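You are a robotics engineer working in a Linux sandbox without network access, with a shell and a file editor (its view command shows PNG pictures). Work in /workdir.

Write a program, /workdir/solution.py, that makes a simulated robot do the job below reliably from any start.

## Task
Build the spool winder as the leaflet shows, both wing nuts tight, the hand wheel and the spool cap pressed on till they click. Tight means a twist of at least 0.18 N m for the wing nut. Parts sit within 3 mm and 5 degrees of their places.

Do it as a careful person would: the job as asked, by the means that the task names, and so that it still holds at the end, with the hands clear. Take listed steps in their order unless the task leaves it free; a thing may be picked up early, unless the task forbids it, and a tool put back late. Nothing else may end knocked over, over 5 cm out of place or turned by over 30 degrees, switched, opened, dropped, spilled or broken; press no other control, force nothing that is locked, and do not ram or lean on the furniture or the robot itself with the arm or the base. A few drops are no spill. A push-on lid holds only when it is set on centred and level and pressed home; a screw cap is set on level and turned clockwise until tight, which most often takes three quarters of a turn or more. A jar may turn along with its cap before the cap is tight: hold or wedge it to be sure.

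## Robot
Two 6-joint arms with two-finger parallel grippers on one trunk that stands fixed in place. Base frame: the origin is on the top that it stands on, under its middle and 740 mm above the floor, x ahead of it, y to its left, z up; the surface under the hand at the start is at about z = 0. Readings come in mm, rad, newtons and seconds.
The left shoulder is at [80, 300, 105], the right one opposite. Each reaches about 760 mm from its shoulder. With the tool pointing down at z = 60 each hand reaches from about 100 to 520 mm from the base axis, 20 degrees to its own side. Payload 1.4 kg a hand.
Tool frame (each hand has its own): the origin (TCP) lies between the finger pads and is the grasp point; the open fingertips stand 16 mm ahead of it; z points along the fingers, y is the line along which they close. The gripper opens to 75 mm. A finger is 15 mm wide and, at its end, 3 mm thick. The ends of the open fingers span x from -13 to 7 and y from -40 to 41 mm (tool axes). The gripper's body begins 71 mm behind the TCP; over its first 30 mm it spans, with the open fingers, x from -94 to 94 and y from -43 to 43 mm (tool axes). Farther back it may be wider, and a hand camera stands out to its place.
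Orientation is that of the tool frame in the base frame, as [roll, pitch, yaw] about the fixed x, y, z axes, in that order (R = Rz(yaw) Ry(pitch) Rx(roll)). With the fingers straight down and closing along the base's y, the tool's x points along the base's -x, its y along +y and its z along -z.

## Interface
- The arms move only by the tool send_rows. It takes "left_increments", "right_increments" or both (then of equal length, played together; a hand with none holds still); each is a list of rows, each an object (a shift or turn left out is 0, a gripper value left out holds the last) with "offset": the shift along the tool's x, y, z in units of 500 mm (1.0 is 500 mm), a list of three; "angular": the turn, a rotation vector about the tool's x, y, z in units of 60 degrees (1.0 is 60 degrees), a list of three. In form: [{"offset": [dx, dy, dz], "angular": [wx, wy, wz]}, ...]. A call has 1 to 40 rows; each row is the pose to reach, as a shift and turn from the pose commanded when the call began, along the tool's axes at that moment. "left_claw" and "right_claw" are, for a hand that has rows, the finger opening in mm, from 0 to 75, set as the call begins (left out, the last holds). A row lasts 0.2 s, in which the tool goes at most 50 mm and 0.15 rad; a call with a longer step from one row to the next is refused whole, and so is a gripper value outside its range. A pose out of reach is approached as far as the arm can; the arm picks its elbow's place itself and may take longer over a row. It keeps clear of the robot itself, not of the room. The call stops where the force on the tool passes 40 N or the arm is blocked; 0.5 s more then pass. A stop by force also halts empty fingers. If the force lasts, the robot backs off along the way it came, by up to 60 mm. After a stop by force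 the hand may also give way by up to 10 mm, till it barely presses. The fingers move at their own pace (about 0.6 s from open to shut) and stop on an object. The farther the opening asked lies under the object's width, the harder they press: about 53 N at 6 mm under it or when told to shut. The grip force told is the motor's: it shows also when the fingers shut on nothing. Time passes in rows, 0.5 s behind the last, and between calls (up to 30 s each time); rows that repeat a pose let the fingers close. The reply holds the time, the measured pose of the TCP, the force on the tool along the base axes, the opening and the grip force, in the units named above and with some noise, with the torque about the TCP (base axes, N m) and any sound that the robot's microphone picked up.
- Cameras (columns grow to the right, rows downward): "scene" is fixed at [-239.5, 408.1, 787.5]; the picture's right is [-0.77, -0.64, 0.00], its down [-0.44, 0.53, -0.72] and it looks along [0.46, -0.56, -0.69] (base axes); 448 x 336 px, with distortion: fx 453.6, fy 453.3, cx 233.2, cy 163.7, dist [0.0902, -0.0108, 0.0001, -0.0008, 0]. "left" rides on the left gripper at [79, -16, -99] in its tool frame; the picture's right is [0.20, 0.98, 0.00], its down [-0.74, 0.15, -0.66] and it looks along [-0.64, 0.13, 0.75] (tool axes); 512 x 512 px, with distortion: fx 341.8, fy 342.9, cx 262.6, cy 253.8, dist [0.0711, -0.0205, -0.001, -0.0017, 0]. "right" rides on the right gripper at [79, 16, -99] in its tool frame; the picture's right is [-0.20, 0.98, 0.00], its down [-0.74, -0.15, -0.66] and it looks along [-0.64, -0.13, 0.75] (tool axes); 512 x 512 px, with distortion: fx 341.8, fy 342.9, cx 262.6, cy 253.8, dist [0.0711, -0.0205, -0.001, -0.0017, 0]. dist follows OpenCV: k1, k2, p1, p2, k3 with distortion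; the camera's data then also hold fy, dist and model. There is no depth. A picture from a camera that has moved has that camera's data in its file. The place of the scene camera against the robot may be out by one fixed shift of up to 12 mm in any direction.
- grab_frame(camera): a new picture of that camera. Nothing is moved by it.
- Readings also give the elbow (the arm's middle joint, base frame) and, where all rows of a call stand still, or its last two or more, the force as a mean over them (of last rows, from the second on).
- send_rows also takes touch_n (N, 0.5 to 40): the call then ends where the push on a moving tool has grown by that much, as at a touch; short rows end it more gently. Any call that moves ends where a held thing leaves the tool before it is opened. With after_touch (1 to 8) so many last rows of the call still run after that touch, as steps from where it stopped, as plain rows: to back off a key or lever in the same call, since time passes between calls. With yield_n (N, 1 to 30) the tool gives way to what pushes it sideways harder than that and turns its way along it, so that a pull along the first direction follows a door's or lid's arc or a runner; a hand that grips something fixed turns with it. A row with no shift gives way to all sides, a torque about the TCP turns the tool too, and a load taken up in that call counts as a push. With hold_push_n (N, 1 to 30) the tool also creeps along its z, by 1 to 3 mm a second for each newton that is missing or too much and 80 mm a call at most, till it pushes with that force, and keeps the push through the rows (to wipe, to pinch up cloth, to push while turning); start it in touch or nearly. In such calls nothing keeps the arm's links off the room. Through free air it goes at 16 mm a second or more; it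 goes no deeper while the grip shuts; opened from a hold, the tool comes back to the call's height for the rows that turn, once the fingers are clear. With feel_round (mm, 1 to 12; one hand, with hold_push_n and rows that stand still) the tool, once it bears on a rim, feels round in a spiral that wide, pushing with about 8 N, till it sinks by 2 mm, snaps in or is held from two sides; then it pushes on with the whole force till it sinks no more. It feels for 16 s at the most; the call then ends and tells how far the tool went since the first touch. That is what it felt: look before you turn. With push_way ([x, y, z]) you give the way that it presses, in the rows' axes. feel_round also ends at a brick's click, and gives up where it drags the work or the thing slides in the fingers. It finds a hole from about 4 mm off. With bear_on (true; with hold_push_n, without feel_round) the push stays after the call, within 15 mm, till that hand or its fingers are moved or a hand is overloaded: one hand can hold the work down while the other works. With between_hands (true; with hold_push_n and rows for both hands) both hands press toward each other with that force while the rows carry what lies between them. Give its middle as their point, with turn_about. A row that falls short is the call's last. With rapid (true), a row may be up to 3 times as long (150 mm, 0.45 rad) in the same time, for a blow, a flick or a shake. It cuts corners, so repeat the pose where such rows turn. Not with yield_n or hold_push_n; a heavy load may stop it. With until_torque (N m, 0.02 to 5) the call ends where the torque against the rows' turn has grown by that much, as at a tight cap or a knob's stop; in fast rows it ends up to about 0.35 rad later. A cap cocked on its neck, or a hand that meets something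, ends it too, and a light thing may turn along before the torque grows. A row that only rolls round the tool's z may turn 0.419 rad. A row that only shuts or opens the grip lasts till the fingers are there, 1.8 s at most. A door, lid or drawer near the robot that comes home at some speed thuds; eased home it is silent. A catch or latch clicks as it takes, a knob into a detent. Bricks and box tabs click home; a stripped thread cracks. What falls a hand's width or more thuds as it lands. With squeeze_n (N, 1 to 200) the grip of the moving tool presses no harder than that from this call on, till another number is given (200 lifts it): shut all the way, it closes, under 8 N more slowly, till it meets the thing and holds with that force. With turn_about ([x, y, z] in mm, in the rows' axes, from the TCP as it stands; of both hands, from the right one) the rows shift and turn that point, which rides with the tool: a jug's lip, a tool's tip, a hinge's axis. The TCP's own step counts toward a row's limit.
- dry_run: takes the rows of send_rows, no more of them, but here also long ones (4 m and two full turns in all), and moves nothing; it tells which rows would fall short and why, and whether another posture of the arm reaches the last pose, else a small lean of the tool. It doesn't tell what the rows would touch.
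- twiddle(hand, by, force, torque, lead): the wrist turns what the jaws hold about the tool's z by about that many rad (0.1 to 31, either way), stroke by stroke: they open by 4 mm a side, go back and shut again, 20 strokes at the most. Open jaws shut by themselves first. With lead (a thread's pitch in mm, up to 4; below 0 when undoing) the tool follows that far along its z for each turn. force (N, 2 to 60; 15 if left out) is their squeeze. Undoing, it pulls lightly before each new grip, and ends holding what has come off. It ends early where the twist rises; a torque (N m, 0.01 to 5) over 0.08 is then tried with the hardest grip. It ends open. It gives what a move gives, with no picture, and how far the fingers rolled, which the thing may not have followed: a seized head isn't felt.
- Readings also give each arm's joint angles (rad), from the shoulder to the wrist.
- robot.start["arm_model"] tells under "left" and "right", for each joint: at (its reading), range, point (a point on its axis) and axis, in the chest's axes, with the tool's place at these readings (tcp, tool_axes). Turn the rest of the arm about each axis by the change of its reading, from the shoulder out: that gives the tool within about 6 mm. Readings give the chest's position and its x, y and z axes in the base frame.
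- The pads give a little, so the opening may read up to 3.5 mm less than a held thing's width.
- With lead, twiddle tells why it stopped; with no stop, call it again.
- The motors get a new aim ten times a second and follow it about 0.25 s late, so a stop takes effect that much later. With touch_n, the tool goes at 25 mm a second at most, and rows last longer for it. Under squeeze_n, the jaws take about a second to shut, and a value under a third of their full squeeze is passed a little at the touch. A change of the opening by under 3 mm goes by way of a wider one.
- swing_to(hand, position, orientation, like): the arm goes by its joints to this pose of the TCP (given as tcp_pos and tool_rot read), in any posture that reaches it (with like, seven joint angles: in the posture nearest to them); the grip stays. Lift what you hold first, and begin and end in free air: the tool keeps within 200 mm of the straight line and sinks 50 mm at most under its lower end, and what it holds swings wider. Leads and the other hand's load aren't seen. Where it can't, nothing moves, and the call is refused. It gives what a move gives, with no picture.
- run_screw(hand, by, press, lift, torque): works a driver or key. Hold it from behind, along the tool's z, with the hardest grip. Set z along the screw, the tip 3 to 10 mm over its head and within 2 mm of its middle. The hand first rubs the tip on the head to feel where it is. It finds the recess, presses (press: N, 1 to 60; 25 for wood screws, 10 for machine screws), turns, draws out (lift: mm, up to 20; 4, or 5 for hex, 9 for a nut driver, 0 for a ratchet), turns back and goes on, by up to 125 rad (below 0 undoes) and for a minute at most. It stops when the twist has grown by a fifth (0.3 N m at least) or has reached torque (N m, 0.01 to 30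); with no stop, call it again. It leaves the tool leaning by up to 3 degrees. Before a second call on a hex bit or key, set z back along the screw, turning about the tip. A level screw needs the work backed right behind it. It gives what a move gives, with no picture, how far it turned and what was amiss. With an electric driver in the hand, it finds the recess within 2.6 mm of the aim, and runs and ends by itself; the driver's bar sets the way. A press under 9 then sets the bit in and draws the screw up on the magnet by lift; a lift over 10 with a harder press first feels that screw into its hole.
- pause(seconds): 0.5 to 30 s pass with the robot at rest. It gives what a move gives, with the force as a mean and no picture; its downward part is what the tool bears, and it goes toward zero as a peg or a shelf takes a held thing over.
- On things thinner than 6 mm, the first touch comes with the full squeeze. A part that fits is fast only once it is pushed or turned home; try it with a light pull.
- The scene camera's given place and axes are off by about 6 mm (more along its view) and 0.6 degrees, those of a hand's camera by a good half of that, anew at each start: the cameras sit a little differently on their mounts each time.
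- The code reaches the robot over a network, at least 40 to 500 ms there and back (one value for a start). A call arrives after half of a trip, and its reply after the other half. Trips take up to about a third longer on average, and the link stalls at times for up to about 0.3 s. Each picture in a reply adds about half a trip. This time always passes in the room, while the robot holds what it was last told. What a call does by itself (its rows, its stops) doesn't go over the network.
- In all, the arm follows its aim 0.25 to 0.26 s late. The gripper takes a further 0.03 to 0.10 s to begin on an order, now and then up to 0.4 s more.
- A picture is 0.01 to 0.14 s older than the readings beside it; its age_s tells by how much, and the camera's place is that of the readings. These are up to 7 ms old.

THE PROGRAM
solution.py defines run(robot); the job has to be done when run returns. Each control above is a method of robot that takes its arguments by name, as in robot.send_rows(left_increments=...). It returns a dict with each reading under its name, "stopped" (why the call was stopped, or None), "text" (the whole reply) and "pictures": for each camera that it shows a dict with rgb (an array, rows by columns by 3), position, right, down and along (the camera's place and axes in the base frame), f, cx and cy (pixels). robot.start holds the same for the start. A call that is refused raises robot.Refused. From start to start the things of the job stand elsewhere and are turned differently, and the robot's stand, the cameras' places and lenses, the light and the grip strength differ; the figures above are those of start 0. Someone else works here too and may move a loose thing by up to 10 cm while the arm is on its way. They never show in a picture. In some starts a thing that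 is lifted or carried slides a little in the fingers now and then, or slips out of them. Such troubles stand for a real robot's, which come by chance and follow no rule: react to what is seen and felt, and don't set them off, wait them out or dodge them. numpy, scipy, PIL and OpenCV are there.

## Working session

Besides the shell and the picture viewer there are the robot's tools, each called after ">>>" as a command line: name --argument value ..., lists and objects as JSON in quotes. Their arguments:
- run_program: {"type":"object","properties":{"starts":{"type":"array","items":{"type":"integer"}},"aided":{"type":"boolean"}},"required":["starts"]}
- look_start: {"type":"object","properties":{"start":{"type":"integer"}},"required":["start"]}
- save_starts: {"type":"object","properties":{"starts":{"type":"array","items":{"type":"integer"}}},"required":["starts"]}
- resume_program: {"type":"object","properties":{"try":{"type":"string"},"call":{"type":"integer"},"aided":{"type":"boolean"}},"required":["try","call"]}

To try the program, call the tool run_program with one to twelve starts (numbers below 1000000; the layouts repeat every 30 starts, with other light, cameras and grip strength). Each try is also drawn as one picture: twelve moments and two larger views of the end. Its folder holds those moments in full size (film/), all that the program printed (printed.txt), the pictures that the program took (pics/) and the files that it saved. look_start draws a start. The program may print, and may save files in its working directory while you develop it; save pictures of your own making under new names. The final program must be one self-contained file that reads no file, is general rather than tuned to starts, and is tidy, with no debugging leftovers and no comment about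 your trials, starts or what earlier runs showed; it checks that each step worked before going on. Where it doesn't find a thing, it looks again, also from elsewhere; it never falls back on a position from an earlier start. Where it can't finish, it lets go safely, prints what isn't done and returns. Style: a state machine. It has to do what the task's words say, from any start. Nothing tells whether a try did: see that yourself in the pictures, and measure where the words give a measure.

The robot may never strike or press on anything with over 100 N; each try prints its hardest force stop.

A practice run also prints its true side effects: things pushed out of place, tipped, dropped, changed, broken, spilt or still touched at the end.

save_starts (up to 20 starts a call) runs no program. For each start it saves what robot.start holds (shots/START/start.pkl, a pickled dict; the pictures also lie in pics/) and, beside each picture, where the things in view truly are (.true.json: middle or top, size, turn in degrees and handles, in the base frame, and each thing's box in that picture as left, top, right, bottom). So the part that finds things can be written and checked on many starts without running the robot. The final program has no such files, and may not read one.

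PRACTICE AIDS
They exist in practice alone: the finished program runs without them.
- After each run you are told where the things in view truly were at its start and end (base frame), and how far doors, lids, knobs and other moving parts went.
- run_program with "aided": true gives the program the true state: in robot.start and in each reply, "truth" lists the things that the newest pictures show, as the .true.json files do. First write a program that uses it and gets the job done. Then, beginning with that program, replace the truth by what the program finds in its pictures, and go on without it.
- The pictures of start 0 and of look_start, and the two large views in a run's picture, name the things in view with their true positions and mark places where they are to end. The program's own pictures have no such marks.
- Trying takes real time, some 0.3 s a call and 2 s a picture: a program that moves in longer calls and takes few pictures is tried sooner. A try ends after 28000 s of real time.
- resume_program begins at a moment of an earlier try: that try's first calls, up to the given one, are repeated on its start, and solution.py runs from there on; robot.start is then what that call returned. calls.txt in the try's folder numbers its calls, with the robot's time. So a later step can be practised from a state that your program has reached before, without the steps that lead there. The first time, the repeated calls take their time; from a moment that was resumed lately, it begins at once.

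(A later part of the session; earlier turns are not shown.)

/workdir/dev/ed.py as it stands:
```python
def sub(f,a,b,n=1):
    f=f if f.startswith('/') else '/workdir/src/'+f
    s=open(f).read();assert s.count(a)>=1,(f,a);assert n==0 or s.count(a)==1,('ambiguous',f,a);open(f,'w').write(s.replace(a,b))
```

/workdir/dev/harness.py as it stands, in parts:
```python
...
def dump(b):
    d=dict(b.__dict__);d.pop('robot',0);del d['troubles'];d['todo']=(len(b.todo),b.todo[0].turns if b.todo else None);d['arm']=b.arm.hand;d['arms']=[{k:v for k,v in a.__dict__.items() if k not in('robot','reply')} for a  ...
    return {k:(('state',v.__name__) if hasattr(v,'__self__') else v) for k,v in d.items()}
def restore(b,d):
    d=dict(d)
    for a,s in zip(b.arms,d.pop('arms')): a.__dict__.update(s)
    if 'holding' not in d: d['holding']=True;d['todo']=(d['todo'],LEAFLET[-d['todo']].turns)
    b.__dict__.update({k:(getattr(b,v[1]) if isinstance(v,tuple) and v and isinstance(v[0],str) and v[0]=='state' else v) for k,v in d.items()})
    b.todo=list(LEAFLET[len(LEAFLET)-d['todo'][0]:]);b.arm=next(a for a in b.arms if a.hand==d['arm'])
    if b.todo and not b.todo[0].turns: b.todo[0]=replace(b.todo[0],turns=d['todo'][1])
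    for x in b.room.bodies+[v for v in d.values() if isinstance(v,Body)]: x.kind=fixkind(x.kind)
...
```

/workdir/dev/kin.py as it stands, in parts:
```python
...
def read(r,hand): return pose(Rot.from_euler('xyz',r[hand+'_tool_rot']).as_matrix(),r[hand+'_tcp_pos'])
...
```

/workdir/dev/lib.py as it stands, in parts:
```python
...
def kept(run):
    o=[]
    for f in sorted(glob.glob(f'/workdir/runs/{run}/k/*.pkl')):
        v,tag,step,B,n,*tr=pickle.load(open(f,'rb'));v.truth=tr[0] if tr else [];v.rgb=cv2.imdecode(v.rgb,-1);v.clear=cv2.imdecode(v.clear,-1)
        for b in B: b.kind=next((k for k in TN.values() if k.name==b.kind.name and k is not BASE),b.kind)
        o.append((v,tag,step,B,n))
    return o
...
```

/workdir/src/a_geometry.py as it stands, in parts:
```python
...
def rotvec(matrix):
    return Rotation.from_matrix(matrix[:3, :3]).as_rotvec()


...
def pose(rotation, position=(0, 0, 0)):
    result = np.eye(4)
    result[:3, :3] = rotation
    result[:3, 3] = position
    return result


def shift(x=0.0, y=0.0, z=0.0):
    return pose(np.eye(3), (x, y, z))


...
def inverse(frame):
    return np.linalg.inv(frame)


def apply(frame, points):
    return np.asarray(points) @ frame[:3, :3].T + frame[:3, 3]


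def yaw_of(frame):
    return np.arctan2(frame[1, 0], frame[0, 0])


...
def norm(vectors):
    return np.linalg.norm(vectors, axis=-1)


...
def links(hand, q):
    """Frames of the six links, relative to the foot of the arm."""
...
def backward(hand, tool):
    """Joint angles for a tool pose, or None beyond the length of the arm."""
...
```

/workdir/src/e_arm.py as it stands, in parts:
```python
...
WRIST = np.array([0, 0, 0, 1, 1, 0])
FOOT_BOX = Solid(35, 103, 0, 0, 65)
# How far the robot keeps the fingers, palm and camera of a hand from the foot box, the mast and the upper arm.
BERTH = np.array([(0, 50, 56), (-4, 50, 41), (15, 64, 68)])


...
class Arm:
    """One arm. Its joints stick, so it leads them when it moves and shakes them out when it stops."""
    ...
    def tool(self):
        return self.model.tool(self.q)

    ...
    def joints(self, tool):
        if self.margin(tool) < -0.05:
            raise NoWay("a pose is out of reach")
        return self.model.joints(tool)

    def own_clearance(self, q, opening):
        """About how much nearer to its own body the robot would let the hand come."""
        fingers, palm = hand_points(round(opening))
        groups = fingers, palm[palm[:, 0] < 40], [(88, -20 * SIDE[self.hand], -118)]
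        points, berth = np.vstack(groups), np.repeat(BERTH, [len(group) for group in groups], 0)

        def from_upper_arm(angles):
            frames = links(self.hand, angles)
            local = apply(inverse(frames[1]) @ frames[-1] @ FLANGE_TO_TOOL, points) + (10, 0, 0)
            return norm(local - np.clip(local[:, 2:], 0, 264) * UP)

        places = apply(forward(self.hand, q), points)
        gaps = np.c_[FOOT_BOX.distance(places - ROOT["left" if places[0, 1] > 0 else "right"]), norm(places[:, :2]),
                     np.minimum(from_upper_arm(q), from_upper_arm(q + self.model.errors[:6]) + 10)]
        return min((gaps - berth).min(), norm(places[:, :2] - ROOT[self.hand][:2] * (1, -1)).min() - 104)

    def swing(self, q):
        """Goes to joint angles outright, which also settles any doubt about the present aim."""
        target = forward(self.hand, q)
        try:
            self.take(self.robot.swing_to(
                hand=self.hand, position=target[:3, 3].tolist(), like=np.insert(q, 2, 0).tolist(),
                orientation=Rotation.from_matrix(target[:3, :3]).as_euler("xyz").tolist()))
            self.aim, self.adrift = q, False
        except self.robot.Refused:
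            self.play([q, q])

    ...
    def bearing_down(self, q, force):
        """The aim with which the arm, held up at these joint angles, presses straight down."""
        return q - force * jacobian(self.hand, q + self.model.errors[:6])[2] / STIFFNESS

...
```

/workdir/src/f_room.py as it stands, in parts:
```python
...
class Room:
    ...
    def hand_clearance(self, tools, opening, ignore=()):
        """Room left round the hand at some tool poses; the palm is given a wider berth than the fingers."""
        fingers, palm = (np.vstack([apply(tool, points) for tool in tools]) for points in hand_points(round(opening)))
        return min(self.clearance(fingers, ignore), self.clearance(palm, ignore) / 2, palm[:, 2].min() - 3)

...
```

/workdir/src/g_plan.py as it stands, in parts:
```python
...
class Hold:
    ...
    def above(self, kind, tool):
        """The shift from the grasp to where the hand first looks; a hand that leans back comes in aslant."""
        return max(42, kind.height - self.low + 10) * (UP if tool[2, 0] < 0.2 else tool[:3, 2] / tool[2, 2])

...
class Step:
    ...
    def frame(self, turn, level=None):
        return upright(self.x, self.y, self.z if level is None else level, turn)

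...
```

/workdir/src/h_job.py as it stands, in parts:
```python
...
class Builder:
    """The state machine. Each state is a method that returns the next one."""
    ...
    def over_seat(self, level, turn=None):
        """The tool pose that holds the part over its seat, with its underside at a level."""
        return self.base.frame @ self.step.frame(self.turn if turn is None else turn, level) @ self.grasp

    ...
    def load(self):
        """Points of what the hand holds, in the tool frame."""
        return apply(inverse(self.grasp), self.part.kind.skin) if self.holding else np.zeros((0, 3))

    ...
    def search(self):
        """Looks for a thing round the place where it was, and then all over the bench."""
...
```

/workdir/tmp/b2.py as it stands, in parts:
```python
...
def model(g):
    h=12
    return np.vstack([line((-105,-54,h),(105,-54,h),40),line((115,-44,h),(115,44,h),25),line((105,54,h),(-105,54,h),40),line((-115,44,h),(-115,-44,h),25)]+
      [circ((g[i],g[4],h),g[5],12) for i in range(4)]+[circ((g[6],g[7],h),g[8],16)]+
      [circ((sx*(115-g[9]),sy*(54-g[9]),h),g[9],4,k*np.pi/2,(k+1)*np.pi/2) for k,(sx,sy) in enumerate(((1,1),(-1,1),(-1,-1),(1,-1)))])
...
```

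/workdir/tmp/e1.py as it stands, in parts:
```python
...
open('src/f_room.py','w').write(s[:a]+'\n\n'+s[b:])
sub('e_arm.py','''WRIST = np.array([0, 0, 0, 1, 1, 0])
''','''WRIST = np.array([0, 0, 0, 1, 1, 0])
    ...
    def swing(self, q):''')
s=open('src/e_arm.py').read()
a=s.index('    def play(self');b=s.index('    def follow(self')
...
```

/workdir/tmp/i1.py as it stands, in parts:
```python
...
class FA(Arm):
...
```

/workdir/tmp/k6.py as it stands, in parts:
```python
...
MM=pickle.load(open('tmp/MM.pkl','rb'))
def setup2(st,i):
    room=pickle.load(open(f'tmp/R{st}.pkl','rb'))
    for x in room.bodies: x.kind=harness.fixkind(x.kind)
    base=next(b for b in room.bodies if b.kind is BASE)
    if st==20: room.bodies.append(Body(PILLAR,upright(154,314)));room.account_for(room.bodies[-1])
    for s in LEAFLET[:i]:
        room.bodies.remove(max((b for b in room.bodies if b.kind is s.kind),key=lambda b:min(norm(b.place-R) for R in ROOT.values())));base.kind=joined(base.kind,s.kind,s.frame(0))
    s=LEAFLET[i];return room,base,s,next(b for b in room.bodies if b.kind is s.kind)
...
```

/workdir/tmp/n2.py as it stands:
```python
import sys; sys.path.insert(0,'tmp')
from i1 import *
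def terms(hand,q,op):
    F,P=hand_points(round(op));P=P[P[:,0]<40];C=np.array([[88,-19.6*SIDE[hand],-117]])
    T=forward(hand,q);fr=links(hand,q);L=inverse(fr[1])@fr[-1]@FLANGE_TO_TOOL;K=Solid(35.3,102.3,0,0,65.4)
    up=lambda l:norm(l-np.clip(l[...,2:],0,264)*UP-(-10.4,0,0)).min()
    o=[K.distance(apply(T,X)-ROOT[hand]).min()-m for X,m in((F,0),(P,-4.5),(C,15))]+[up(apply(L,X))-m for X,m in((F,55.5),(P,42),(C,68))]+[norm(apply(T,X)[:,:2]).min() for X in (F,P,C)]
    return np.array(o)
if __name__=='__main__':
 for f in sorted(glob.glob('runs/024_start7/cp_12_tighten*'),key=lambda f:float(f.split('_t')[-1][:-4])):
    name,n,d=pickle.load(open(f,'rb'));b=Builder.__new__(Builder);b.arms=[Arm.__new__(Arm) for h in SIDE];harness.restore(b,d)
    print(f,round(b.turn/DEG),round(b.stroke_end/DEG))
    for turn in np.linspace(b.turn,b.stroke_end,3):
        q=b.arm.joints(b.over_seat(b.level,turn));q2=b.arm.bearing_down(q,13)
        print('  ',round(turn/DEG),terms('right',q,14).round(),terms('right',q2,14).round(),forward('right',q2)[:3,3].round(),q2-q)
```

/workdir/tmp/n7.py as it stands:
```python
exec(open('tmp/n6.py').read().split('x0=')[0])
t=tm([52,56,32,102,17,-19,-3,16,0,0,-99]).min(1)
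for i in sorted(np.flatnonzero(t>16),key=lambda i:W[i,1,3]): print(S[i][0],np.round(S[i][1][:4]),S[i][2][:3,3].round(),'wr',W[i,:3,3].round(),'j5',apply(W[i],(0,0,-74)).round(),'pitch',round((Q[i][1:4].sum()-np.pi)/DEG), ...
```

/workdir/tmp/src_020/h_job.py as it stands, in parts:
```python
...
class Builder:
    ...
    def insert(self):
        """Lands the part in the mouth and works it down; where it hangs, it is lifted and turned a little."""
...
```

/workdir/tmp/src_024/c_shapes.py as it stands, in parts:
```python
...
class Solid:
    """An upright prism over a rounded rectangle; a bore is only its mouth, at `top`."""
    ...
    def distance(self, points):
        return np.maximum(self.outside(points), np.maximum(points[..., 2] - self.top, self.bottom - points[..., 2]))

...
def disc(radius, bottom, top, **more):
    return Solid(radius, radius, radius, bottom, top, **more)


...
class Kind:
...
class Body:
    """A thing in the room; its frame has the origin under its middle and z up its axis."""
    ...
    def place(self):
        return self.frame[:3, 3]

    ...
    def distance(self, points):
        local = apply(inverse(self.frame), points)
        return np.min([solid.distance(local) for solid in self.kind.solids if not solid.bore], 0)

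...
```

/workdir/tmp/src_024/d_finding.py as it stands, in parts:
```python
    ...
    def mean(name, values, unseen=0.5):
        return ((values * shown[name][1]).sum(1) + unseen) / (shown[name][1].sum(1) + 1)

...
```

```bash
cd /workdir; cat > tmp/n8.py <<'EOF'
import sys,re; sys.path.insert(0,'tmp')
from n2 import *
S=pickle.load(open('tmp/mast.pkl','rb'))[:253]
for op,par,P,t in sum((pickle.load(open(f,'rb')) for f in sorted(glob.glob('runs/026_start*/dry.pkl'))),[]):
    m=re.search(r"\(row (\d+): the arm would meet the robot's body; short by ([\d.]+) mm and ([\d.]+) rad",t)
    if not m: continue
    n=int(m.group(1))-1;d=float(m.group(2))
    if n<3: continue
    r=par[0];T=pose(rz(-d/r),ROOT['right'])@shift(*-ROOT['right'])@P[n]
    if terms('right',backward('right',T),op)[:6].min()>14: S.append((op,par,T,d))
print(len(S));pickle.dump(S,open('tmp/mast.pkl','wb'))
EOF
python3 tmp/n8.py; python3 tmp/n7.py > tmp/o.txt; wc -l tmp/o.txt; awk 'NR%4==0' tmp/o.txt | head -40
```

```text
767
38 tmp/o.txt
14 [198. -17. 108.  16.] [ -33. -127.   31.] wr [-101. -188.  251.] j5 [ -97. -190.  177.] pitch 3 [ 2.53  1.86 -1.38] 59
14 [180.   6. 114.  56.] [  -3. -131.   72.] wr [ -22. -146.  316.] j5 [ -21. -148.  242.] pitch 2 [ 2.06  1.46 -1.86] 47
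42 [191.  12. 113.  70.] [  -6. -119.   85.] wr [ -15. -121.  331.] j5 [ -13. -126.  257.] pitch 4 [ 1.97  1.38 -1.96] 43
42 [200.   4. -85.  47.] [ -16. -115.   63.] wr [  14. -101.  306.] j5 [  13. -100.  232.] pitch -1 [1.8  1.63 1.32] 19
14 [213.  17. -89.  44.] [ 27. -90.  59.] wr [ 20. -90. 305.] j5 [ 20. -91. 231.] pitch 1 [1.76 1.87 1.61] 22
72 [-38. -25.  95.  78.] [ 130. -107.   92.] wr [ 18. -88. 298.] j5 [ 20. -97. 224.] pitch 7 [ 1.76  1.99 -1.26] 19
8 [-47. -33.  75.  18.] [ 144. -162.   31.] wr [ 25. -83. 216.] j5 [  29. -108.  147.] pitch 20 [ 1.73  2.04 -0.89] 24
60 [ 57. -30. 108.   2.] [ 165. -123.   16.] wr [ 47. -78. 211.] j5 [ 48. -91. 138.] pitch 10 [ 1.63  2.06 -1.2 ] 18
8 [-70. -12.  39.  91.] [  53. -145.  107.] wr [ 12. -64. 333.] j5 [ 15. -78. 260.] pitch 11 [ 1.77  1.63 -0.31] 21
```

```bash
cd /workdir; cat > tmp/e2.py <<'EOF'
import sys; sys.path.insert(0,'dev')
from ed import sub
sub('e_arm.py','''FOOT_BOX = Solid(35, 103, 0, 0, 65)
# How far the robot keeps the fingers, palm and camera of a hand from the foot box, the mast and the upper arm.
BERTH = np.array([(0, 50, 56), (-4, 50, 41), (15, 64, 68)])
''','''KEEP_OUT = Body(Kind("mast and arm feet", "", (
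    disc(52, 0, 56), disc(32, 0, 102), disc(17, 0, 700, x=-19),
    *(Solid(35, 103, 0, 0, 65, *root[:2]) for root in ROOT.values()))), np.eye(4))
# How far the robot keeps the fingers, palm, camera and wrist motor from that, and from the axis of the upper arm.
BERTH = np.array([(0, 56), (-4, 41), (15, 68), (30, 0)])
''')
s=open('src/e_arm.py').read()
a=s.index('        groups = fingers, palm[');b=s.index('    def swing(self')
open('src/e_arm.py','w').write(s[:a]+'''        groups = fingers, palm[palm[:, 0] < 40], [(88, -20 * SIDE[self.hand], -118)]
        berth, least = np.repeat(BERTH, [*map(len, groups), 1], 0), np.inf
        for angles, slack in ((q, 0), (q + self.model.errors[:6], 10)):
            frames = shift(*ROOT[self.hand]) @ links(self.hand, angles)
            points = np.vstack([apply(frames[-1] @ FLANGE_TO_TOOL, np.vstack(groups)), apply(frames[3], (62, 0, -74))])
            local = apply(inverse(frames[1]), points) + (10, 0, 0)
            gaps = np.c_[KEEP_OUT.distance(points), norm(local - np.clip(local[:, 2:], 0, 264) * UP)] - berth
            least = min(least, gaps.min() + slack, norm(points[:, :2] - ROOT[self.hand][:2] * (1, -1)).min() - 100)
        return least

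'''+s[b:])
EOF
python3 tmp/e2.py; (python3 tmp/i1.py 19 13 3 > tmp/o1.txt 2>&1 &  python3 tmp/i1.py 7 28 > tmp/o2.txt 2>&1; wait); cat tmp/o1.txt tmp/o2.txt; cat > tmp/n9.py <<'EOF'
import sys; sys.path.insert(0,'tmp')
from i1 import *
for f in sorted(glob.glob('runs/024_start7/cp_12_tighten*'),key=lambda f:float(f.split('_t')[-1][:-4])):
    name,n,d=pickle.load(open(f,'rb'));b=Builder.__new__(Builder);b.arms=[Arm.__new__(Arm) for h in SIDE];harness.restore(b,d)
    t=time.time();o=np.array([b.arm.own_clearance(b.arm.bearing_down(b.arm.joints(b.over_seat(b.level,turn)),13),b.hold.width) for turn in np.arange(b.turn,b.stroke_end,-9*DEG)]).round();print(f[-16:],o,(time.time()-t)/len(o))
EOF
python3 tmp/n9.py
```

```text
19 26s  nut:Fl10/6.5[200.  50.]>r18/0.5Wr18/8.1
13 16s  cap:r40/17.5
3 19s  nut:Fl46/10.1[ 200. -150.]>r10/0.1Wr10/2.9
7 31s  bri:r-17/10.0 nut:Fl10/13.8[200.   0.]>r-10/7.3Wr-10/27.5
28 18s  pil:l-24/26.3 nut:l33/34.9Wr10/4.7 col:r26/14.0
c527_t1079.5.pkl [21. 10.  2. -1.  3. 12. 17. 15. 17. 21. 28.] 0.0016253644769841974
c541_t1102.0.pkl [ 3. -1.  3. 11. 17.] 0.002237081527709961
c553_t1124.4.pkl [10.  7.  6.  5.  4.  5.  6.  5.] 0.0016679167747497559
c570_t1153.8.pkl [14. 13. 11. 12. 16.] 0.0012650489807128906
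c581_t1170.2.pkl [14. 17. 10.  5.  6. 13. 13. 11. 11. 15.] 0.0012125253677368164
c597_t1191.8.pkl [18. 19. 10.  5.  6. 13. 12. 10. 11. 15.] 0.0014108657836914063
```

```bash
cd /workdir; cat > tmp/n10.py <<'EOF'
import sys; sys.path.insert(0,'tmp')
from i1 import *
exec('MM='+open('tmp/k6.py').read().split('\nMM=')[1].split('if __name__')[0])
def best(room,a,p,h,tilts=(*TILTS,PINCH)):
    B=(-99,)
    for t,w in product(tilts,ANY_TURN):
        T=p.frame@h.tool(w,t);ab=h.above(p.kind,T);W=[shift(*s*ab)@T for s in (0,0.5,1)]
        if min(map(a.margin,W))<0.08: continue
        o=[a.own_clearance(a.joints(x),h.wide) for x in W]
        if min(o)>B[0] and room.hand_clearance(W,h.wide,(p,))>0.5: B=(round(min(o)),round(t/DEG),round(w/DEG),np.round(o))
    return B
if __name__=='__main__':
  for st,i in [(6,16),(10,16),(20,16),(23,17),(22,6),(0,15),(11,17),(21,18),(4,6),(12,17)][int(sys.argv[1])::2]:
    room,base,s,p=setup2(st,i);R=sorted((best(room,FA('right',M['right']),p,HOLDS[s.kind]) for M in MM),key=lambda r:r[0])
    print(st,s.kind.name,p.place[:2].round(),[R[i][0] for i in (0,1,2,4,6,12,23)],'worst',R[0],'median',R[12],flush=True)
EOF
python3 tmp/n10.py 0 > tmp/o1.txt & python3 tmp/n10.py 1 >tmp/o2.txt; wait; cat tmp/o1.txt tmp/o2.txt
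```

```text
6 spool cap [ 122. -361.] [-5, -5, -4, -3, -3, -1, 7] worst (-5, -42, -45, array([-5.,  6., 21.])) median (-1, -42, -45, array([-1., 13., 23.]))
20 spool cap [ 134. -351.] [3, 4, 4, 4, 5, 10, 18] worst (3, -42, -45, array([ 3., 14., 24.])) median (10, -36, -60, array([10., 18., 26.]))
22 large idler [ 162. -331.] [14, 17, 21, 23, 24, 29, 37] worst (14, -36, -60, array([14., 21., 28.])) median (29, -36, -60, array([29., 35., 40.]))
11 guide post [  62. -428.] [2, 3, 6, 7, 10, 14, 22] worst (2, -17, -90, array([ 2., 11., 19.])) median (14, -24, -105, array([14., 25., 35.]))
4 large idler [ 149. -231.] [21, 26, 26, 29, 30, 32, 36] worst (21, -24, -15, array([21., 25., 30.])) median (32, -24, -15, array([32., 35., 40.]))
10 spool cap [ 137. -318.] [-1, 2, 6, 8, 9, 14, 21] worst (-1, -42, -60, array([-1.,  9., 18.])) median (14, -42, -60, array([14., 22., 29.]))
23 guide post [ 152. -276.] [14, 15, 16, 16, 17, 18, 23] worst (14, -36, -30, array([14., 23., 31.])) median (18, -17, -30, array([18., 22., 25.]))
0 spool [ 170. -282.] [27, 30, 31, 31, 34, 35, 38] worst (27, -42, -45, array([27., 33., 39.])) median (35, -24, -30, array([35., 40., 40.]))
21 guide roller [ 160. -258.] [26, 29, 31, 31, 32, 36, 45] worst (26, -36, -45, array([26., 32., 37.])) median (36, -36, -30, array([36., 41., 46.]))
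12 guide post [ 160. -348.] [17, 19, 23, 25, 26, 29, 34] worst (17, -36, -75, array([17., 26., 37.])) median (29, -24, -75, array([29., 39., 47.]))
```

```bash
cd /workdir; cut -c1-150 runs/024_start4/out.txt | grep -v ' base \[' | tail -75 | head -70; cat tmp/m1.py
```

```text
  66   121    nudge 1
  69   127    sunk [ 0.26 -0.75  4.98] [-1.1, -0.3, 2.6]
  69   127    nudge -2
  72   133    sunk [ 0.89 -3.09  5.03] [0.2, -0.2, 2.6]
  73   135    sunk [ 0.55 -3.18  4.71] [0.1, -1.1, 3.4]
  73   135    nudge 1.5
  76   140    sunk [ 0.94 -2.9   4.96] [0.2, -0.6, 3.5]
  77   140    on seat [-0.01 -0.01  9.7 ] 0.77
  77   140       TRUE [-0.67  1.29  4.  ] yaw 52.0 tilt 9 | mine [-0.01 -0.01  9.7 ]
  77   140 SETBACK work_down the axle does not go down
  81   149    in hand [-0.01  0.01 -0.02] [-0.    0.09  0.  ] 0.81
  81   149       TRUE [ 4.33  1.21 22.  ] yaw 48.0 tilt 9 | mine [ 0.36 -0.32 23.74]
  83   152    miss [-1.16 -0.27  0.  ] gap 2.76
  85   156    miss [0.39 0.36 0.  ] gap 2.76
  86   158 landed -3.17 [0.2, -0.4, 0.6]
  87   160    sunk [0.12 0.88 4.92] [1.4, 0.8, 2.0]
  88   162    sunk [-0.    0.69  4.42] [-1.0, 0.2, 3.0]
  88   162    nudge 1
  91   167    sunk [-0.33 -0.87  4.63] [0.7, -0.1, 3.2]
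  91   167    nudge -2
  94   173    sunk [ 0.1  -0.85  4.57] [-0.5, -0.7, 2.7]
  94   173    nudge 1.5
  97   179    sunk [ 0.37 -1.48  4.79] [0.2, 0.4, 2.9]
  98   179    on seat [-0.03 -0.01  9.68] 0.74
  98   179       TRUE [-0.67  1.29  4.  ] yaw 53.0 tilt 9 | mine [-0.03 -0.01  9.68]
  98   179 SETBACK work_down the axle does not go down
 102   190    in hand [-0.   -0.08  0.01] [ 0.    0.09 -0.  ] 0.81
 102   190       TRUE [115.  58.   9.] yaw 33.0 tilt 9 | mine [100.95  62.74  10.96]
 103   194 set down [-1.05  0.32  0.72] [-0.9, 0.2, -0.5]
 177   368 found axle [238.  158.5   3.9] lean 90 moved [-162.   458.5    3.9]
 178   374 == axle right [ 257.71 -390.36    4.  ] lean 0 cost 0.3 tilt 10 10 turn -135 
 180   378 seen axle holder [ 0.24  0.61 -0.  ] turn 0.3 0.94
 180   378 seen axle [0. 0. 0.] turn 0.0 0.8
 182   384 closed 6.8 off [0.39 0.41 0.57]
 185   390    in hand [ 1.   -0.04 -0.04] [-0.02 -0.03  0.  ] 0.91
 185   390       TRUE [ 16. -10.  22.] yaw 48.0 tilt 0 | mine [ 0.22 -0.92 22.29]
 185   390 SETBACK align the base is not where it was
 199   425    in hand [ 0.1  -0.   -0.08] [-0.   -0.07  0.  ] 0.91
 199   425       TRUE [ 1. -2. 24.] yaw 47.0 tilt 0 | mine [ 0.51 -0.35 23.73]
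 201   429    miss [-0.36 -0.53  0.  ] gap 3.31
 203   432    miss [-1.08 -1.21  0.  ] gap 3.6
 205   436    miss [-0.39 -0.36  0.  ] gap 3.72
 206   438 landed -3.93 [2.1, -0.1, 0.2]
 207   440    sunk [-0.29  0.33  0.16] [1.7, 0.5, -0.4]
 208   442    pressed 4 [-0.08  0.28 -0.36] [-0.8, -0.3, 2.0] False
 212   447    on seat [-0.01  0.    0.1 ] 0.69
 212   447       TRUE [0. 0. 0.] yaw 47.0 tilt 0 | mine [-0.01  0.    0.1 ]
 212   447 VERIFY axle 0.1
 212   447 == axle right [ 259.73 -453.72    4.  ] lean 0 cost 0.3 tilt 10 10 turn -120 
 215   453 seen axle holder [-0.46 -0.4  -0.  ] turn 0.2 0.98
 215   453 seen axle [0. 0. 0.] turn 0.0 0.73
 217   459 closed 6.7 off [-1.29  1.62 -1.3 ]
 220   465    in hand [ 0.76 -0.06 -0.11] [ 0.01 -0.15 -0.  ] 0.91
 220   465       TRUE [-1. -1. 25.] yaw 61.0 tilt 0 | mine [-0.21 -0.88 24.25]
 222   468    miss [-1.23  0.4   0.  ] gap 3.85
 224   472    miss [-0.09 -0.25  0.  ] gap 3.88
 225   474 landed -3.62 [-1.2, -0.7, 0.9]
 226   476    sunk [-0.03  0.37 -0.03] [0.4, 1.0, -0.4]
 227   478    pressed 4 [-0.01  0.26 -0.49] [-0.8, 0.4, 2.9] False
 231   483    on seat [-0.01  0.    0.06] 0.64
 231   483       TRUE [0. 0. 0.] yaw 60.0 tilt 0 | mine [-0.01  0.    0.06]
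 231   483 VERIFY axle 0.06
 232   504 == axle left [233.   158.52   3.9 ] lean 90 cost 15.6 tilt 10 10 turn 0 FERRY [250. 117.]
 234   509 seen axle holder [0. 0. 0.] turn 0.0 0.0
 234   509 SETBACK approach the axle holder is not where it was
 248   537 found axle holder [ 258.   -453.91    0.  ] lean 0 moved [-1.29  1.21  0.  ]
 250   562 == axle left [232.14 159.75   3.9 ] lean 90 cost 17.4 tilt -10 -10 turn 0 FERRY [250. 117.]
 252   567 seen axle holder [0. 0. 0.] turn 0.0 0.0
 252   567 SETBACK approach the axle holder is not where it was
 328   745 SETBACK search the axle holder is nowhere to be seen
import glob,re,sys
for f in sorted(glob.glob('runs/0[12]*/out.txt')):
    L=open(f).read().split('\n');cur='';last=0;n=0
    for i,l in enumerate(L):
        if ' == ' in l: cur=l[11:50];last=0;n+=1
        m=re.search(r'TRUE .* tilt (\d+)',l)
        if m and 'in hand' in L[i-1]:
            t=int(m.group(1));v=[float(x) for x in re.search(r'in hand \[(.*?)\]',L[i-1]).group(1).split()]
            if abs(t-last)>=3 or max(map(abs,v))>2.6: print(f[5:16],cur[:22],'|',L[i-1][:80].strip(),'|',l[17:60])
            last=t
```

```bash
cd /workdir; python3 tmp/m1.py | cut -c1-190; cut -c1-150 runs/024_start4/out.txt | grep -v ' base \[' | sed -n '1,34p'; grep -l 'END todo' runs/0*/out.txt | wc -l;  grep -h ' == ' runs/0*/out.txt | wc -l
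```

```text
024_start1/ == axle left [ 272.75  | 26    62    in hand [-4.19 -0.36 -1.26] [-0.01 -0.05  0.  ] 0.88 | TRUE [ 5.  5. 10.] yaw 15.0 tilt 1 | mine [
024_start1/ == axle left [ 272.75  | 43    89    in hand [ 4.04  0.39 -0.18] [ 0.01 -0.    0.  ] 0.91 | TRUE [ 2.  1. 23.] yaw 15.0 tilt 1 | mine [
024_start1/ == axle left [ 274.04  | 126   224    in hand [ 3.07  0.24 -0.17] [ 0.01 -0.01  0.  ] 0.92 | TRUE [ 1.  1. 22.] yaw 14.0 tilt 1 | mine [
024_start1/ == axle left [ 273.97  | 168   291    in hand [ 3.58  0.17 -0.79] [ 0.01 -0.    0.  ] 0.77 | TRUE [ 3.  3. 10.] yaw 45.0 tilt 1 | mine [
024_start1/ == axle left [ 274.7   | 197   338    in hand [ 3.17  0.15 -0.91] [ 0.01 -0.01  0.  ] 0.79 | TRUE [ 5.  4. 10.] yaw 45.0 tilt 1 | mine [
024_start4/ == axle right [ 259.15 | 40    75    in hand [-1.24 -0.07 -2.72] [0. 0. 0.] 0.64 | TRUE [0. 0. 9.] yaw 48.0 tilt 8 | mine [ 0.
024_start5/ == axle right [ 178.55 | 219   464    in hand [-0.38 -0.28 -5.72] [0.02 0.01 0.  ] 0.42 | TRUE [-0.31  1.39 15.  ] yaw 45.0 tilt 1 | 
024_start5/ == axle right [ 198.05 | 305   628    in hand [ 1.    0.09 -5.19] [-0.01 -0.01  0.  ] 0.8 | TRUE [-0.31  1.39 15.  ] yaw 46.0 tilt 1 | 
024_start9/ == spindle gear left [ | 181   333    in hand [-4.15 -0.21 -0.03] [-0.04  0.06  0.  ] 0.6 | TRUE [-0.62  0.8  29.  ] yaw -13.0 tilt 1 |
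024_start9/ == spindle gear left [ | 196   356    in hand [ 3.79  0.33 -0.11] [-0.02  0.02  0.  ] 0.89 | TRUE [ 3.37  0.94 42.  ] yaw -13.0 tilt 0 |
   2     3 == axle right [ 260.54 -487.      4.  ] lean 0 cost 0.3 tilt 10 10 turn -105 
   4     7 seen axle holder [ 0.11  0.71 -0.  ] turn 0.7 0.88
   4     7 seen axle [0. 0. 0.] turn 0.0 0.73
   6    13 closed 6.7 off [-1.35  1.23 -0.64]
   9    20    in hand [ 1.31 -0.08 -0.05] [-0.  -0.1 -0. ] 0.81
   9    20       TRUE [ 1.  0. 23.] yaw 75.0 tilt 0 | mine [-0.39  1.56 23.12]
  11    23    miss [ 0.46 -0.9   0.  ] gap 3.32
  13    26    miss [-0.18 -0.61  0.  ] gap 3.06
  15    30    miss [-0.94 -0.81  0.  ] gap 3.22
  17    33    miss [-0.23 -0.24 -0.  ] gap 3.19
  18    36 landed -1.19 [-0.1, 0.1, 1.5]
  19    37    sunk [-0.73  0.2   1.6 ] [0.9, -0.4, 0.3]
  20    39    sunk [-0.36  0.7  -0.49] [0.1, 0.2, 3.2]
  21    41    pressed 4 [ 0.44  0.86 -0.47] [0.8, 0.4, 3.1] False
  25    46    on seat [-0.04 -0.01 -0.05] 0.62
  25    46       TRUE [0. 0. 0.] yaw 75.0 tilt 0 | mine [-0.04 -0.01 -0.05]
  25    46 VERIFY axle -0.05
  25    46 == axle right [ 259.15 -422.3     4.  ] lean 0 cost 0.3 tilt 10 10 turn -135 
  28    53 seen axle holder [-0.59 -0.04 -0.  ] turn 0.1 0.91
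  28    53 seen axle [0. 0. 0.] turn 0.0 0.76
  30    58 closed 6.7 off [-0.14  0.18 -0.53]
  33    64    in hand [ 1.37 -0.   -0.08] [ 0.   -0.04  0.  ] 0.86
  33    64       TRUE [ 0.  2. 24.] yaw 45.0 tilt 0 | mine [-0.56  2.3  24.05]
  35    67    miss [-1.09  1.33  0.  ] gap 2.04
  37    71    miss [-0.12 -0.23  0.  ] gap 2.84
  38    73 landed 2.15 [-1.2, -0.6, 5.3]
  39    75    sunk [-0.74  1.01 12.54] [-0.8, -0.1, 4.6]
  40    75    in hand [-1.24 -0.07 -2.72] [0. 0. 0.] 0.64
  40    75       TRUE [0. 0. 9.] yaw 48.0 tilt 8 | mine [ 0.21  0.08 10.  ]
  40    75 SETBACK work_down the axle does not go down
  44    83    in hand [-0.61 -0.04  0.04] [ 0.02  0.07 -0.  ] 0.62
  44    83       TRUE [-1.  0. 22.] yaw 48.0 tilt 9 | mine [-0.67 -0.72 23.15]
  46    86    miss [-1.25  0.35  0.  ] gap 1.96
  48    90    miss [-0.97 -0.77  0.  ] gap 1.98
40
660
```

```bash
cd /workdir; cat > tmp/p1.py <<'EOF'
import sys; sys.path.insert(0,'dev')
from lib import *
from collections import defaultdict
def measure(view,part,x=5):
    axes=rz(yaw_of(view.tool@pose(rz(np.pi/2)))-np.pi/2)
    spread=np.array([1,0.4,0.4,0.003,0.006,0.05*(part.kind in (BRIDGE,WHEEL))])
    a=fit(view,part,spread,axes=axes,search=np.arange(-5,5.1,0.5)[:,None]*(1,0,0))
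    pad=pose(axes,apply(view.tool,(0,0,10)));spread[[0,2,4]]=0.3,2,0.04
    b=max((fit(view,Body(part.kind,pad@pose(ry(t*DEG))@inverse(pad)@part.frame),spread,axes=axes,search=np.arange(-6,1.1,0.5)[:,None]*UP) for t in (0,-5,5,-10,10,-15,15)),key=lambda r:r[1])
    return a,b,axes
def err(f,T,axes): return np.r_[(f[:3,3]-T[:3,3])@axes,(rotvec(f@inverse(T))@axes)[1]/DEG]
if __name__=='__main__':
  rng=np.random.default_rng(0);R=defaultdict(list)
  for st in map(int,sys.argv[1:]):
    for v,tag,step,B,n in kept(f'024_start{st}'):
        if tag!='hand' or abs(v.tool[2,0])>0.35: continue
        p=B[0];T=p.frame;axes=rz(yaw_of(v.tool@pose(rz(np.pi/2)))-np.pi/2);pad=pose(axes,apply(v.tool,(0,0,8)))
        N=shift(*axes@(rng.normal()*0.8,0,rng.normal()*0.3))
        a,b,_=measure(v,Body(p.kind,N@T))
        t=rng.choice((-1,1))*rng.uniform(5,11);a2,b2,_=measure(v,Body(p.kind,N@shift(z=rng.uniform(1,4))@pad@pose(ry(t*DEG))@inverse(pad)@T))
        R[p.kind.name].append(np.r_[st,n,a[1],b[1],err(b[0],T,axes),a2[1],b2[1],err(a2[0],T,axes),err(b2[0],T,axes)])
  pickle.dump(R,open(f'tmp/p1_{sys.argv[1]}.pkl','wb'))
EOF
time (python3 tmp/p1.py 0 2 3 4 6 & python3 tmp/p1.py 7 8 9 10 11; wait); cat > tmp/p2.py <<'EOF'
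import sys; sys.path.insert(0,'dev')
from lib import *
A,B=(pickle.load(open(f'tmp/p1_{s}.pkl','rb')) for s in (0,7))
for k in A:
    X=np.array(A[k]+B[k]);ev=(X[:,0]==4)&(X[:,1]>39)&(X[:,1]<103)
    if ev.any(): print(X[ev][:,1:8])
    X=X[~ev];g=X[:,3]-X[:,2];g2=X[:,9]-X[:,8]
    print('%-13s'%k,len(X),'share',np.percentile(X[:,2],[0,50]),'false gain',np.percentile(g,[50,90,100]),'tilt',np.percentile(abs(X[:,7]),[50,90,100]).round(1),'| gain',np.percentile(g2,[10,50]),'xerr',np.percentile(abs(X[:,10]),[50,90]).round(1),'->',np.percentile(abs(X[:,14]),[50,90]).round(1),'tilt',np.percentile(abs(X[:,17]),[50,90]).round(1))
EOF
python3 tmp/p2.py
```

```text
[[ 40.     0.54   0.75  -0.62  -0.09  -2.37  -0.2 ]
 [ 44.     0.62   0.78  -0.92   0.1   -0.3    2.42]
 [ 55.     0.85   0.93   1.69  -0.18  -3.3   -3.99]
 [ 59.     0.69   0.85   1.64  -0.13  -2.24  -5.5 ]
 [ 81.     0.81   0.92   1.85  -0.27  -2.5   -4.02]
 [102.     0.81   0.85   1.86  -0.22  -2.23  -5.26]]
axle          53 share [0.59 0.92] false gain [0.   0.17 0.27] tilt [ 1.3  4.7 10.9] | gain [0.05 0.25] xerr [1.9 3.4] -> [0.9 2.1] tilt [1.6 6.8]
crank gear    9 share [0.44 0.51] false gain [0.11 0.16 0.18] tilt [ 9.4 10.8 10.9] | gain [0.05 0.17] xerr [7.1 8.4] -> [1.8 4.1] tilt [ 7.1 10.2]
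large idler   9 share [0.71 0.83] false gain [0.   0.06 0.16] tilt [1.5 4.6 6.2] | gain [0.06 0.22] xerr [3.4 5.4] -> [0.5 2.2] tilt [1.8 6.4]
spindle gear  8 share [0.83 0.88] false gain [-0.01  0.    0.  ] tilt [0.5 1.8 3.8] | gain [0.16 0.36] xerr [7.3 9.6] -> [0.4 1.2] tilt [0.4 1. ]
pillar        16 share [0.7  0.83] false gain [0.04 0.12 0.16] tilt [ 0.5  7.5 13.2] | gain [0.04 0.18] xerr [2.3 3.8] -> [0.8 1.5] tilt [0.7 6.7]
bridge        9 share [0.94 0.98] false gain [0.   0.01 0.01] tilt [0.1 0.2 0.3] | gain [0.27 0.66] xerr [2.4 4.4] -> [0.3 0.7] tilt [0.1 1.6]
wing nut      28 share [0.5  0.68] false gain [0.07 0.21 0.27] tilt [ 4.9 11.2 15.3] | gain [0.02 0.12] xerr [3.  4.6] -> [0.8 2. ] tilt [4.5 8.4]
collar        17 share [0.75 0.85] false gain [0.01 0.05 0.11] tilt [0.6 1.7 2. ] | gain [0.29 0.41] xerr [2.2 4.6] -> [0.3 1.5] tilt [0.7 1.9]
hand wheel    8 share [0.87 0.91] false gain [-0.02 -0.    0.  ] tilt [0.2 0.5 0.6] | gain [0.43 0.47] xerr [3.8 6.8] -> [0.7 1.8] tilt [0.3 0.8]
spool         10 share [0.84 0.88] false gain [-0.01  0.01  0.01] tilt [0.3 0.6 1. ] | gain [0.21 0.41] xerr [2.7 4.8] -> [0.6 1.3] tilt [0.4 1.4]
spool cap     8 share [0.87 0.96] false gain [0.   0.03 0.05] tilt [0.5 1.2 1.2] | gain [0.38 0.45] xerr [2.2 4.3] -> [0.3 1.5] tilt [0.7 0.9]
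guide post    5 share [0.85 0.93] false gain [0.01 0.03 0.04] tilt [0.3 0.5 0.7] | gain [0.34 0.37] xerr [6.4 7. ] -> [0.6 0.9] tilt [0.8 0.9]
guide roller  5 share [0.84 0.86] false gain [0.09 0.11 0.12] tilt [2.9 3.1 3.2] | gain [0.25 0.28] xerr [2.9 5. ] -> [0.5 1.3] tilt [0.9 2.9]
small idler   8 share [0.74 0.82] false gain [0.   0.07 0.09] tilt [1.4 2.5 2.8] | gain [0.15 0.2 ] xerr [2.3 5. ] -> [0.3 0.9] tilt [1.5 2.7]
real	0m22.043s
user	0m39.660s
sys	0m0.969s
```

```bash
cd /workdir; cat > tmp/p3.py <<'EOF'
import glob,re,numpy as np
np.set_printoptions(precision=2,suppress=True,linewidth=190)
for st in (0,2,3,4,6,7,8,9,10,11):
    S=[];cur=[]
    for l in open(f'runs/024_start{st}/out.txt'):
        m=re.search(r'miss \[(.*?)\]',l)
        if m: cur.append([float(x) for x in m.group(1).split()][:2])
        elif 'landed' in l: S.append(np.array(cur));cur=[]
    L=np.vstack([s[1:] for s in S if len(s)>1]);F=np.array([s[0] for s in S])
    print(st,len(S),'looks',np.mean([len(s) for s in S]).round(1),'6 looks',sum(len(s)==6 for s in S),'first mean',F.mean(0),'sd',F.std(0),'later mean',L.mean(0),'sd',L.std(0))
EOF
python3 tmp/p3.py; grep -A45 '== collar' runs/024_start6/out.txt | grep 'miss\|landed\|==' | cut -c1-120
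```

```text
0 20 looks 2.8 6 looks 0 first mean [-0.85 -0.45] sd [0.8  0.64] later mean [ 0.11 -0.1 ] sd [0.69 0.61]
2 19 looks 3.1 6 looks 2 first mean [-0.39 -0.51] sd [0.53 0.59] later mean [-0.49 -0.35] sd [0.6  0.37]
3 13 looks 2.5 6 looks 0 first mean [-0.33  0.17] sd [0.81 0.44] later mean [0.54 0.21] sd [0.65 0.39]
4 7 looks 2.7 6 looks 0 first mean [-0.97 -0.17] sd [0.76 0.89] later mean [-0.31 -0.45] sd [0.44 0.42]
6 24 looks 4.1 6 looks 10 first mean [-0.48  0.6 ] sd [0.8  0.68] later mean [-1.49  0.52] sd [1.03 0.63]
7 20 looks 2.2 6 looks 2 first mean [-0.22 -0.54] sd [0.43 0.53] later mean [ 0.59 -0.18] sd [0.72 0.49]
8 19 looks 2.5 6 looks 0 first mean [-0.35 -0.21] sd [0.68 0.74] later mean [ 0.08 -0.11] sd [0.51 0.46]
9 21 looks 3.1 6 looks 4 first mean [-0.47 -0.01] sd [0.79 0.49] later mean [0.47 0.2 ] sd [0.64 0.54]
10 16 looks 2.4 6 looks 1 first mean [-0.61 -0.36] sd [0.67 0.73] later mean [0.32 0.  ] sd [0.74 0.42]
11 17 looks 3.5 6 looks 3 first mean [-0.23  0.4 ] sd [0.59 0.59] later mean [0.82 0.09] sd [0.52 0.4 ]
 575  1359 == collar right [ 474.5 -609.5    0. ] lean 0 cost 0.8 tilt 18 18 turn 75 
 585  1382    miss [-0.23  0.66  0.  ] gap 5.16
 587  1386    miss [-1.79  0.99  0.  ] gap 5.2
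 589  1390    miss [-2.19  1.15  0.  ] gap 5.08
 591  1394    miss [-1.25  0.81  0.  ] gap 5.13
 593  1398    miss [-1.18  0.94  0.  ] gap 5.13
 595  1402    miss [-1.47  1.04  0.  ] gap 5.25
 597  1408 landed -1.06 [-2.3, 0.5, 2.3]
 605  1423    miss [-1.27  1.91  0.  ] gap 3.99
 607  1426    miss [-2.02  1.08  0.  ] gap 4.25
 609  1430    miss [-2.56  1.68  0.  ] gap 4.36
 611  1434    miss [-2.5  1.5  0. ] gap 4.58
 613  1438    miss [-1.62  1.08  0.  ] gap 5.01
 615  1442    miss [-1.5  1.1  0. ] gap 5.09
 617  1449 landed -0.51 [-0.7, -0.4, 2.8]
 678  1592 == collar right [ 448.  -199.5    0. ] lean 0 cost 0.4 tilt 10 10 turn 0 
 696  1642 == collar right [ 465. -144.    0.] lean 0 cost 0.4 tilt 10 10 turn 0 
 705  1664    miss [ 0.13 -0.18  0.  ] gap 5.87
 706  1667 landed -5.46 [-1.4, 1.2, -0.3]
 720  1694 == hand wheel right [ 391.5 -600.     0. ] lean 0 cost 0.3 tilt 10 10 turn -65 
 729  1720    miss [-1.32  1.35  0.  ] gap 4.8
 731  1724    miss [-2.3   0.09  0.  ] gap 4.87
 733  1728    miss [-3.26  0.48  0.  ] gap 4.86
 735  1732    miss [-3.93  0.11  0.  ] gap 4.93
 737  1736    miss [-3.29  0.7   0.  ] gap 5.08
 739  1740    miss [-2.35  0.68  0.  ] gap 5.06
 741  1746 landed -3.21 [-0.3, 0.1, -0.5]
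```

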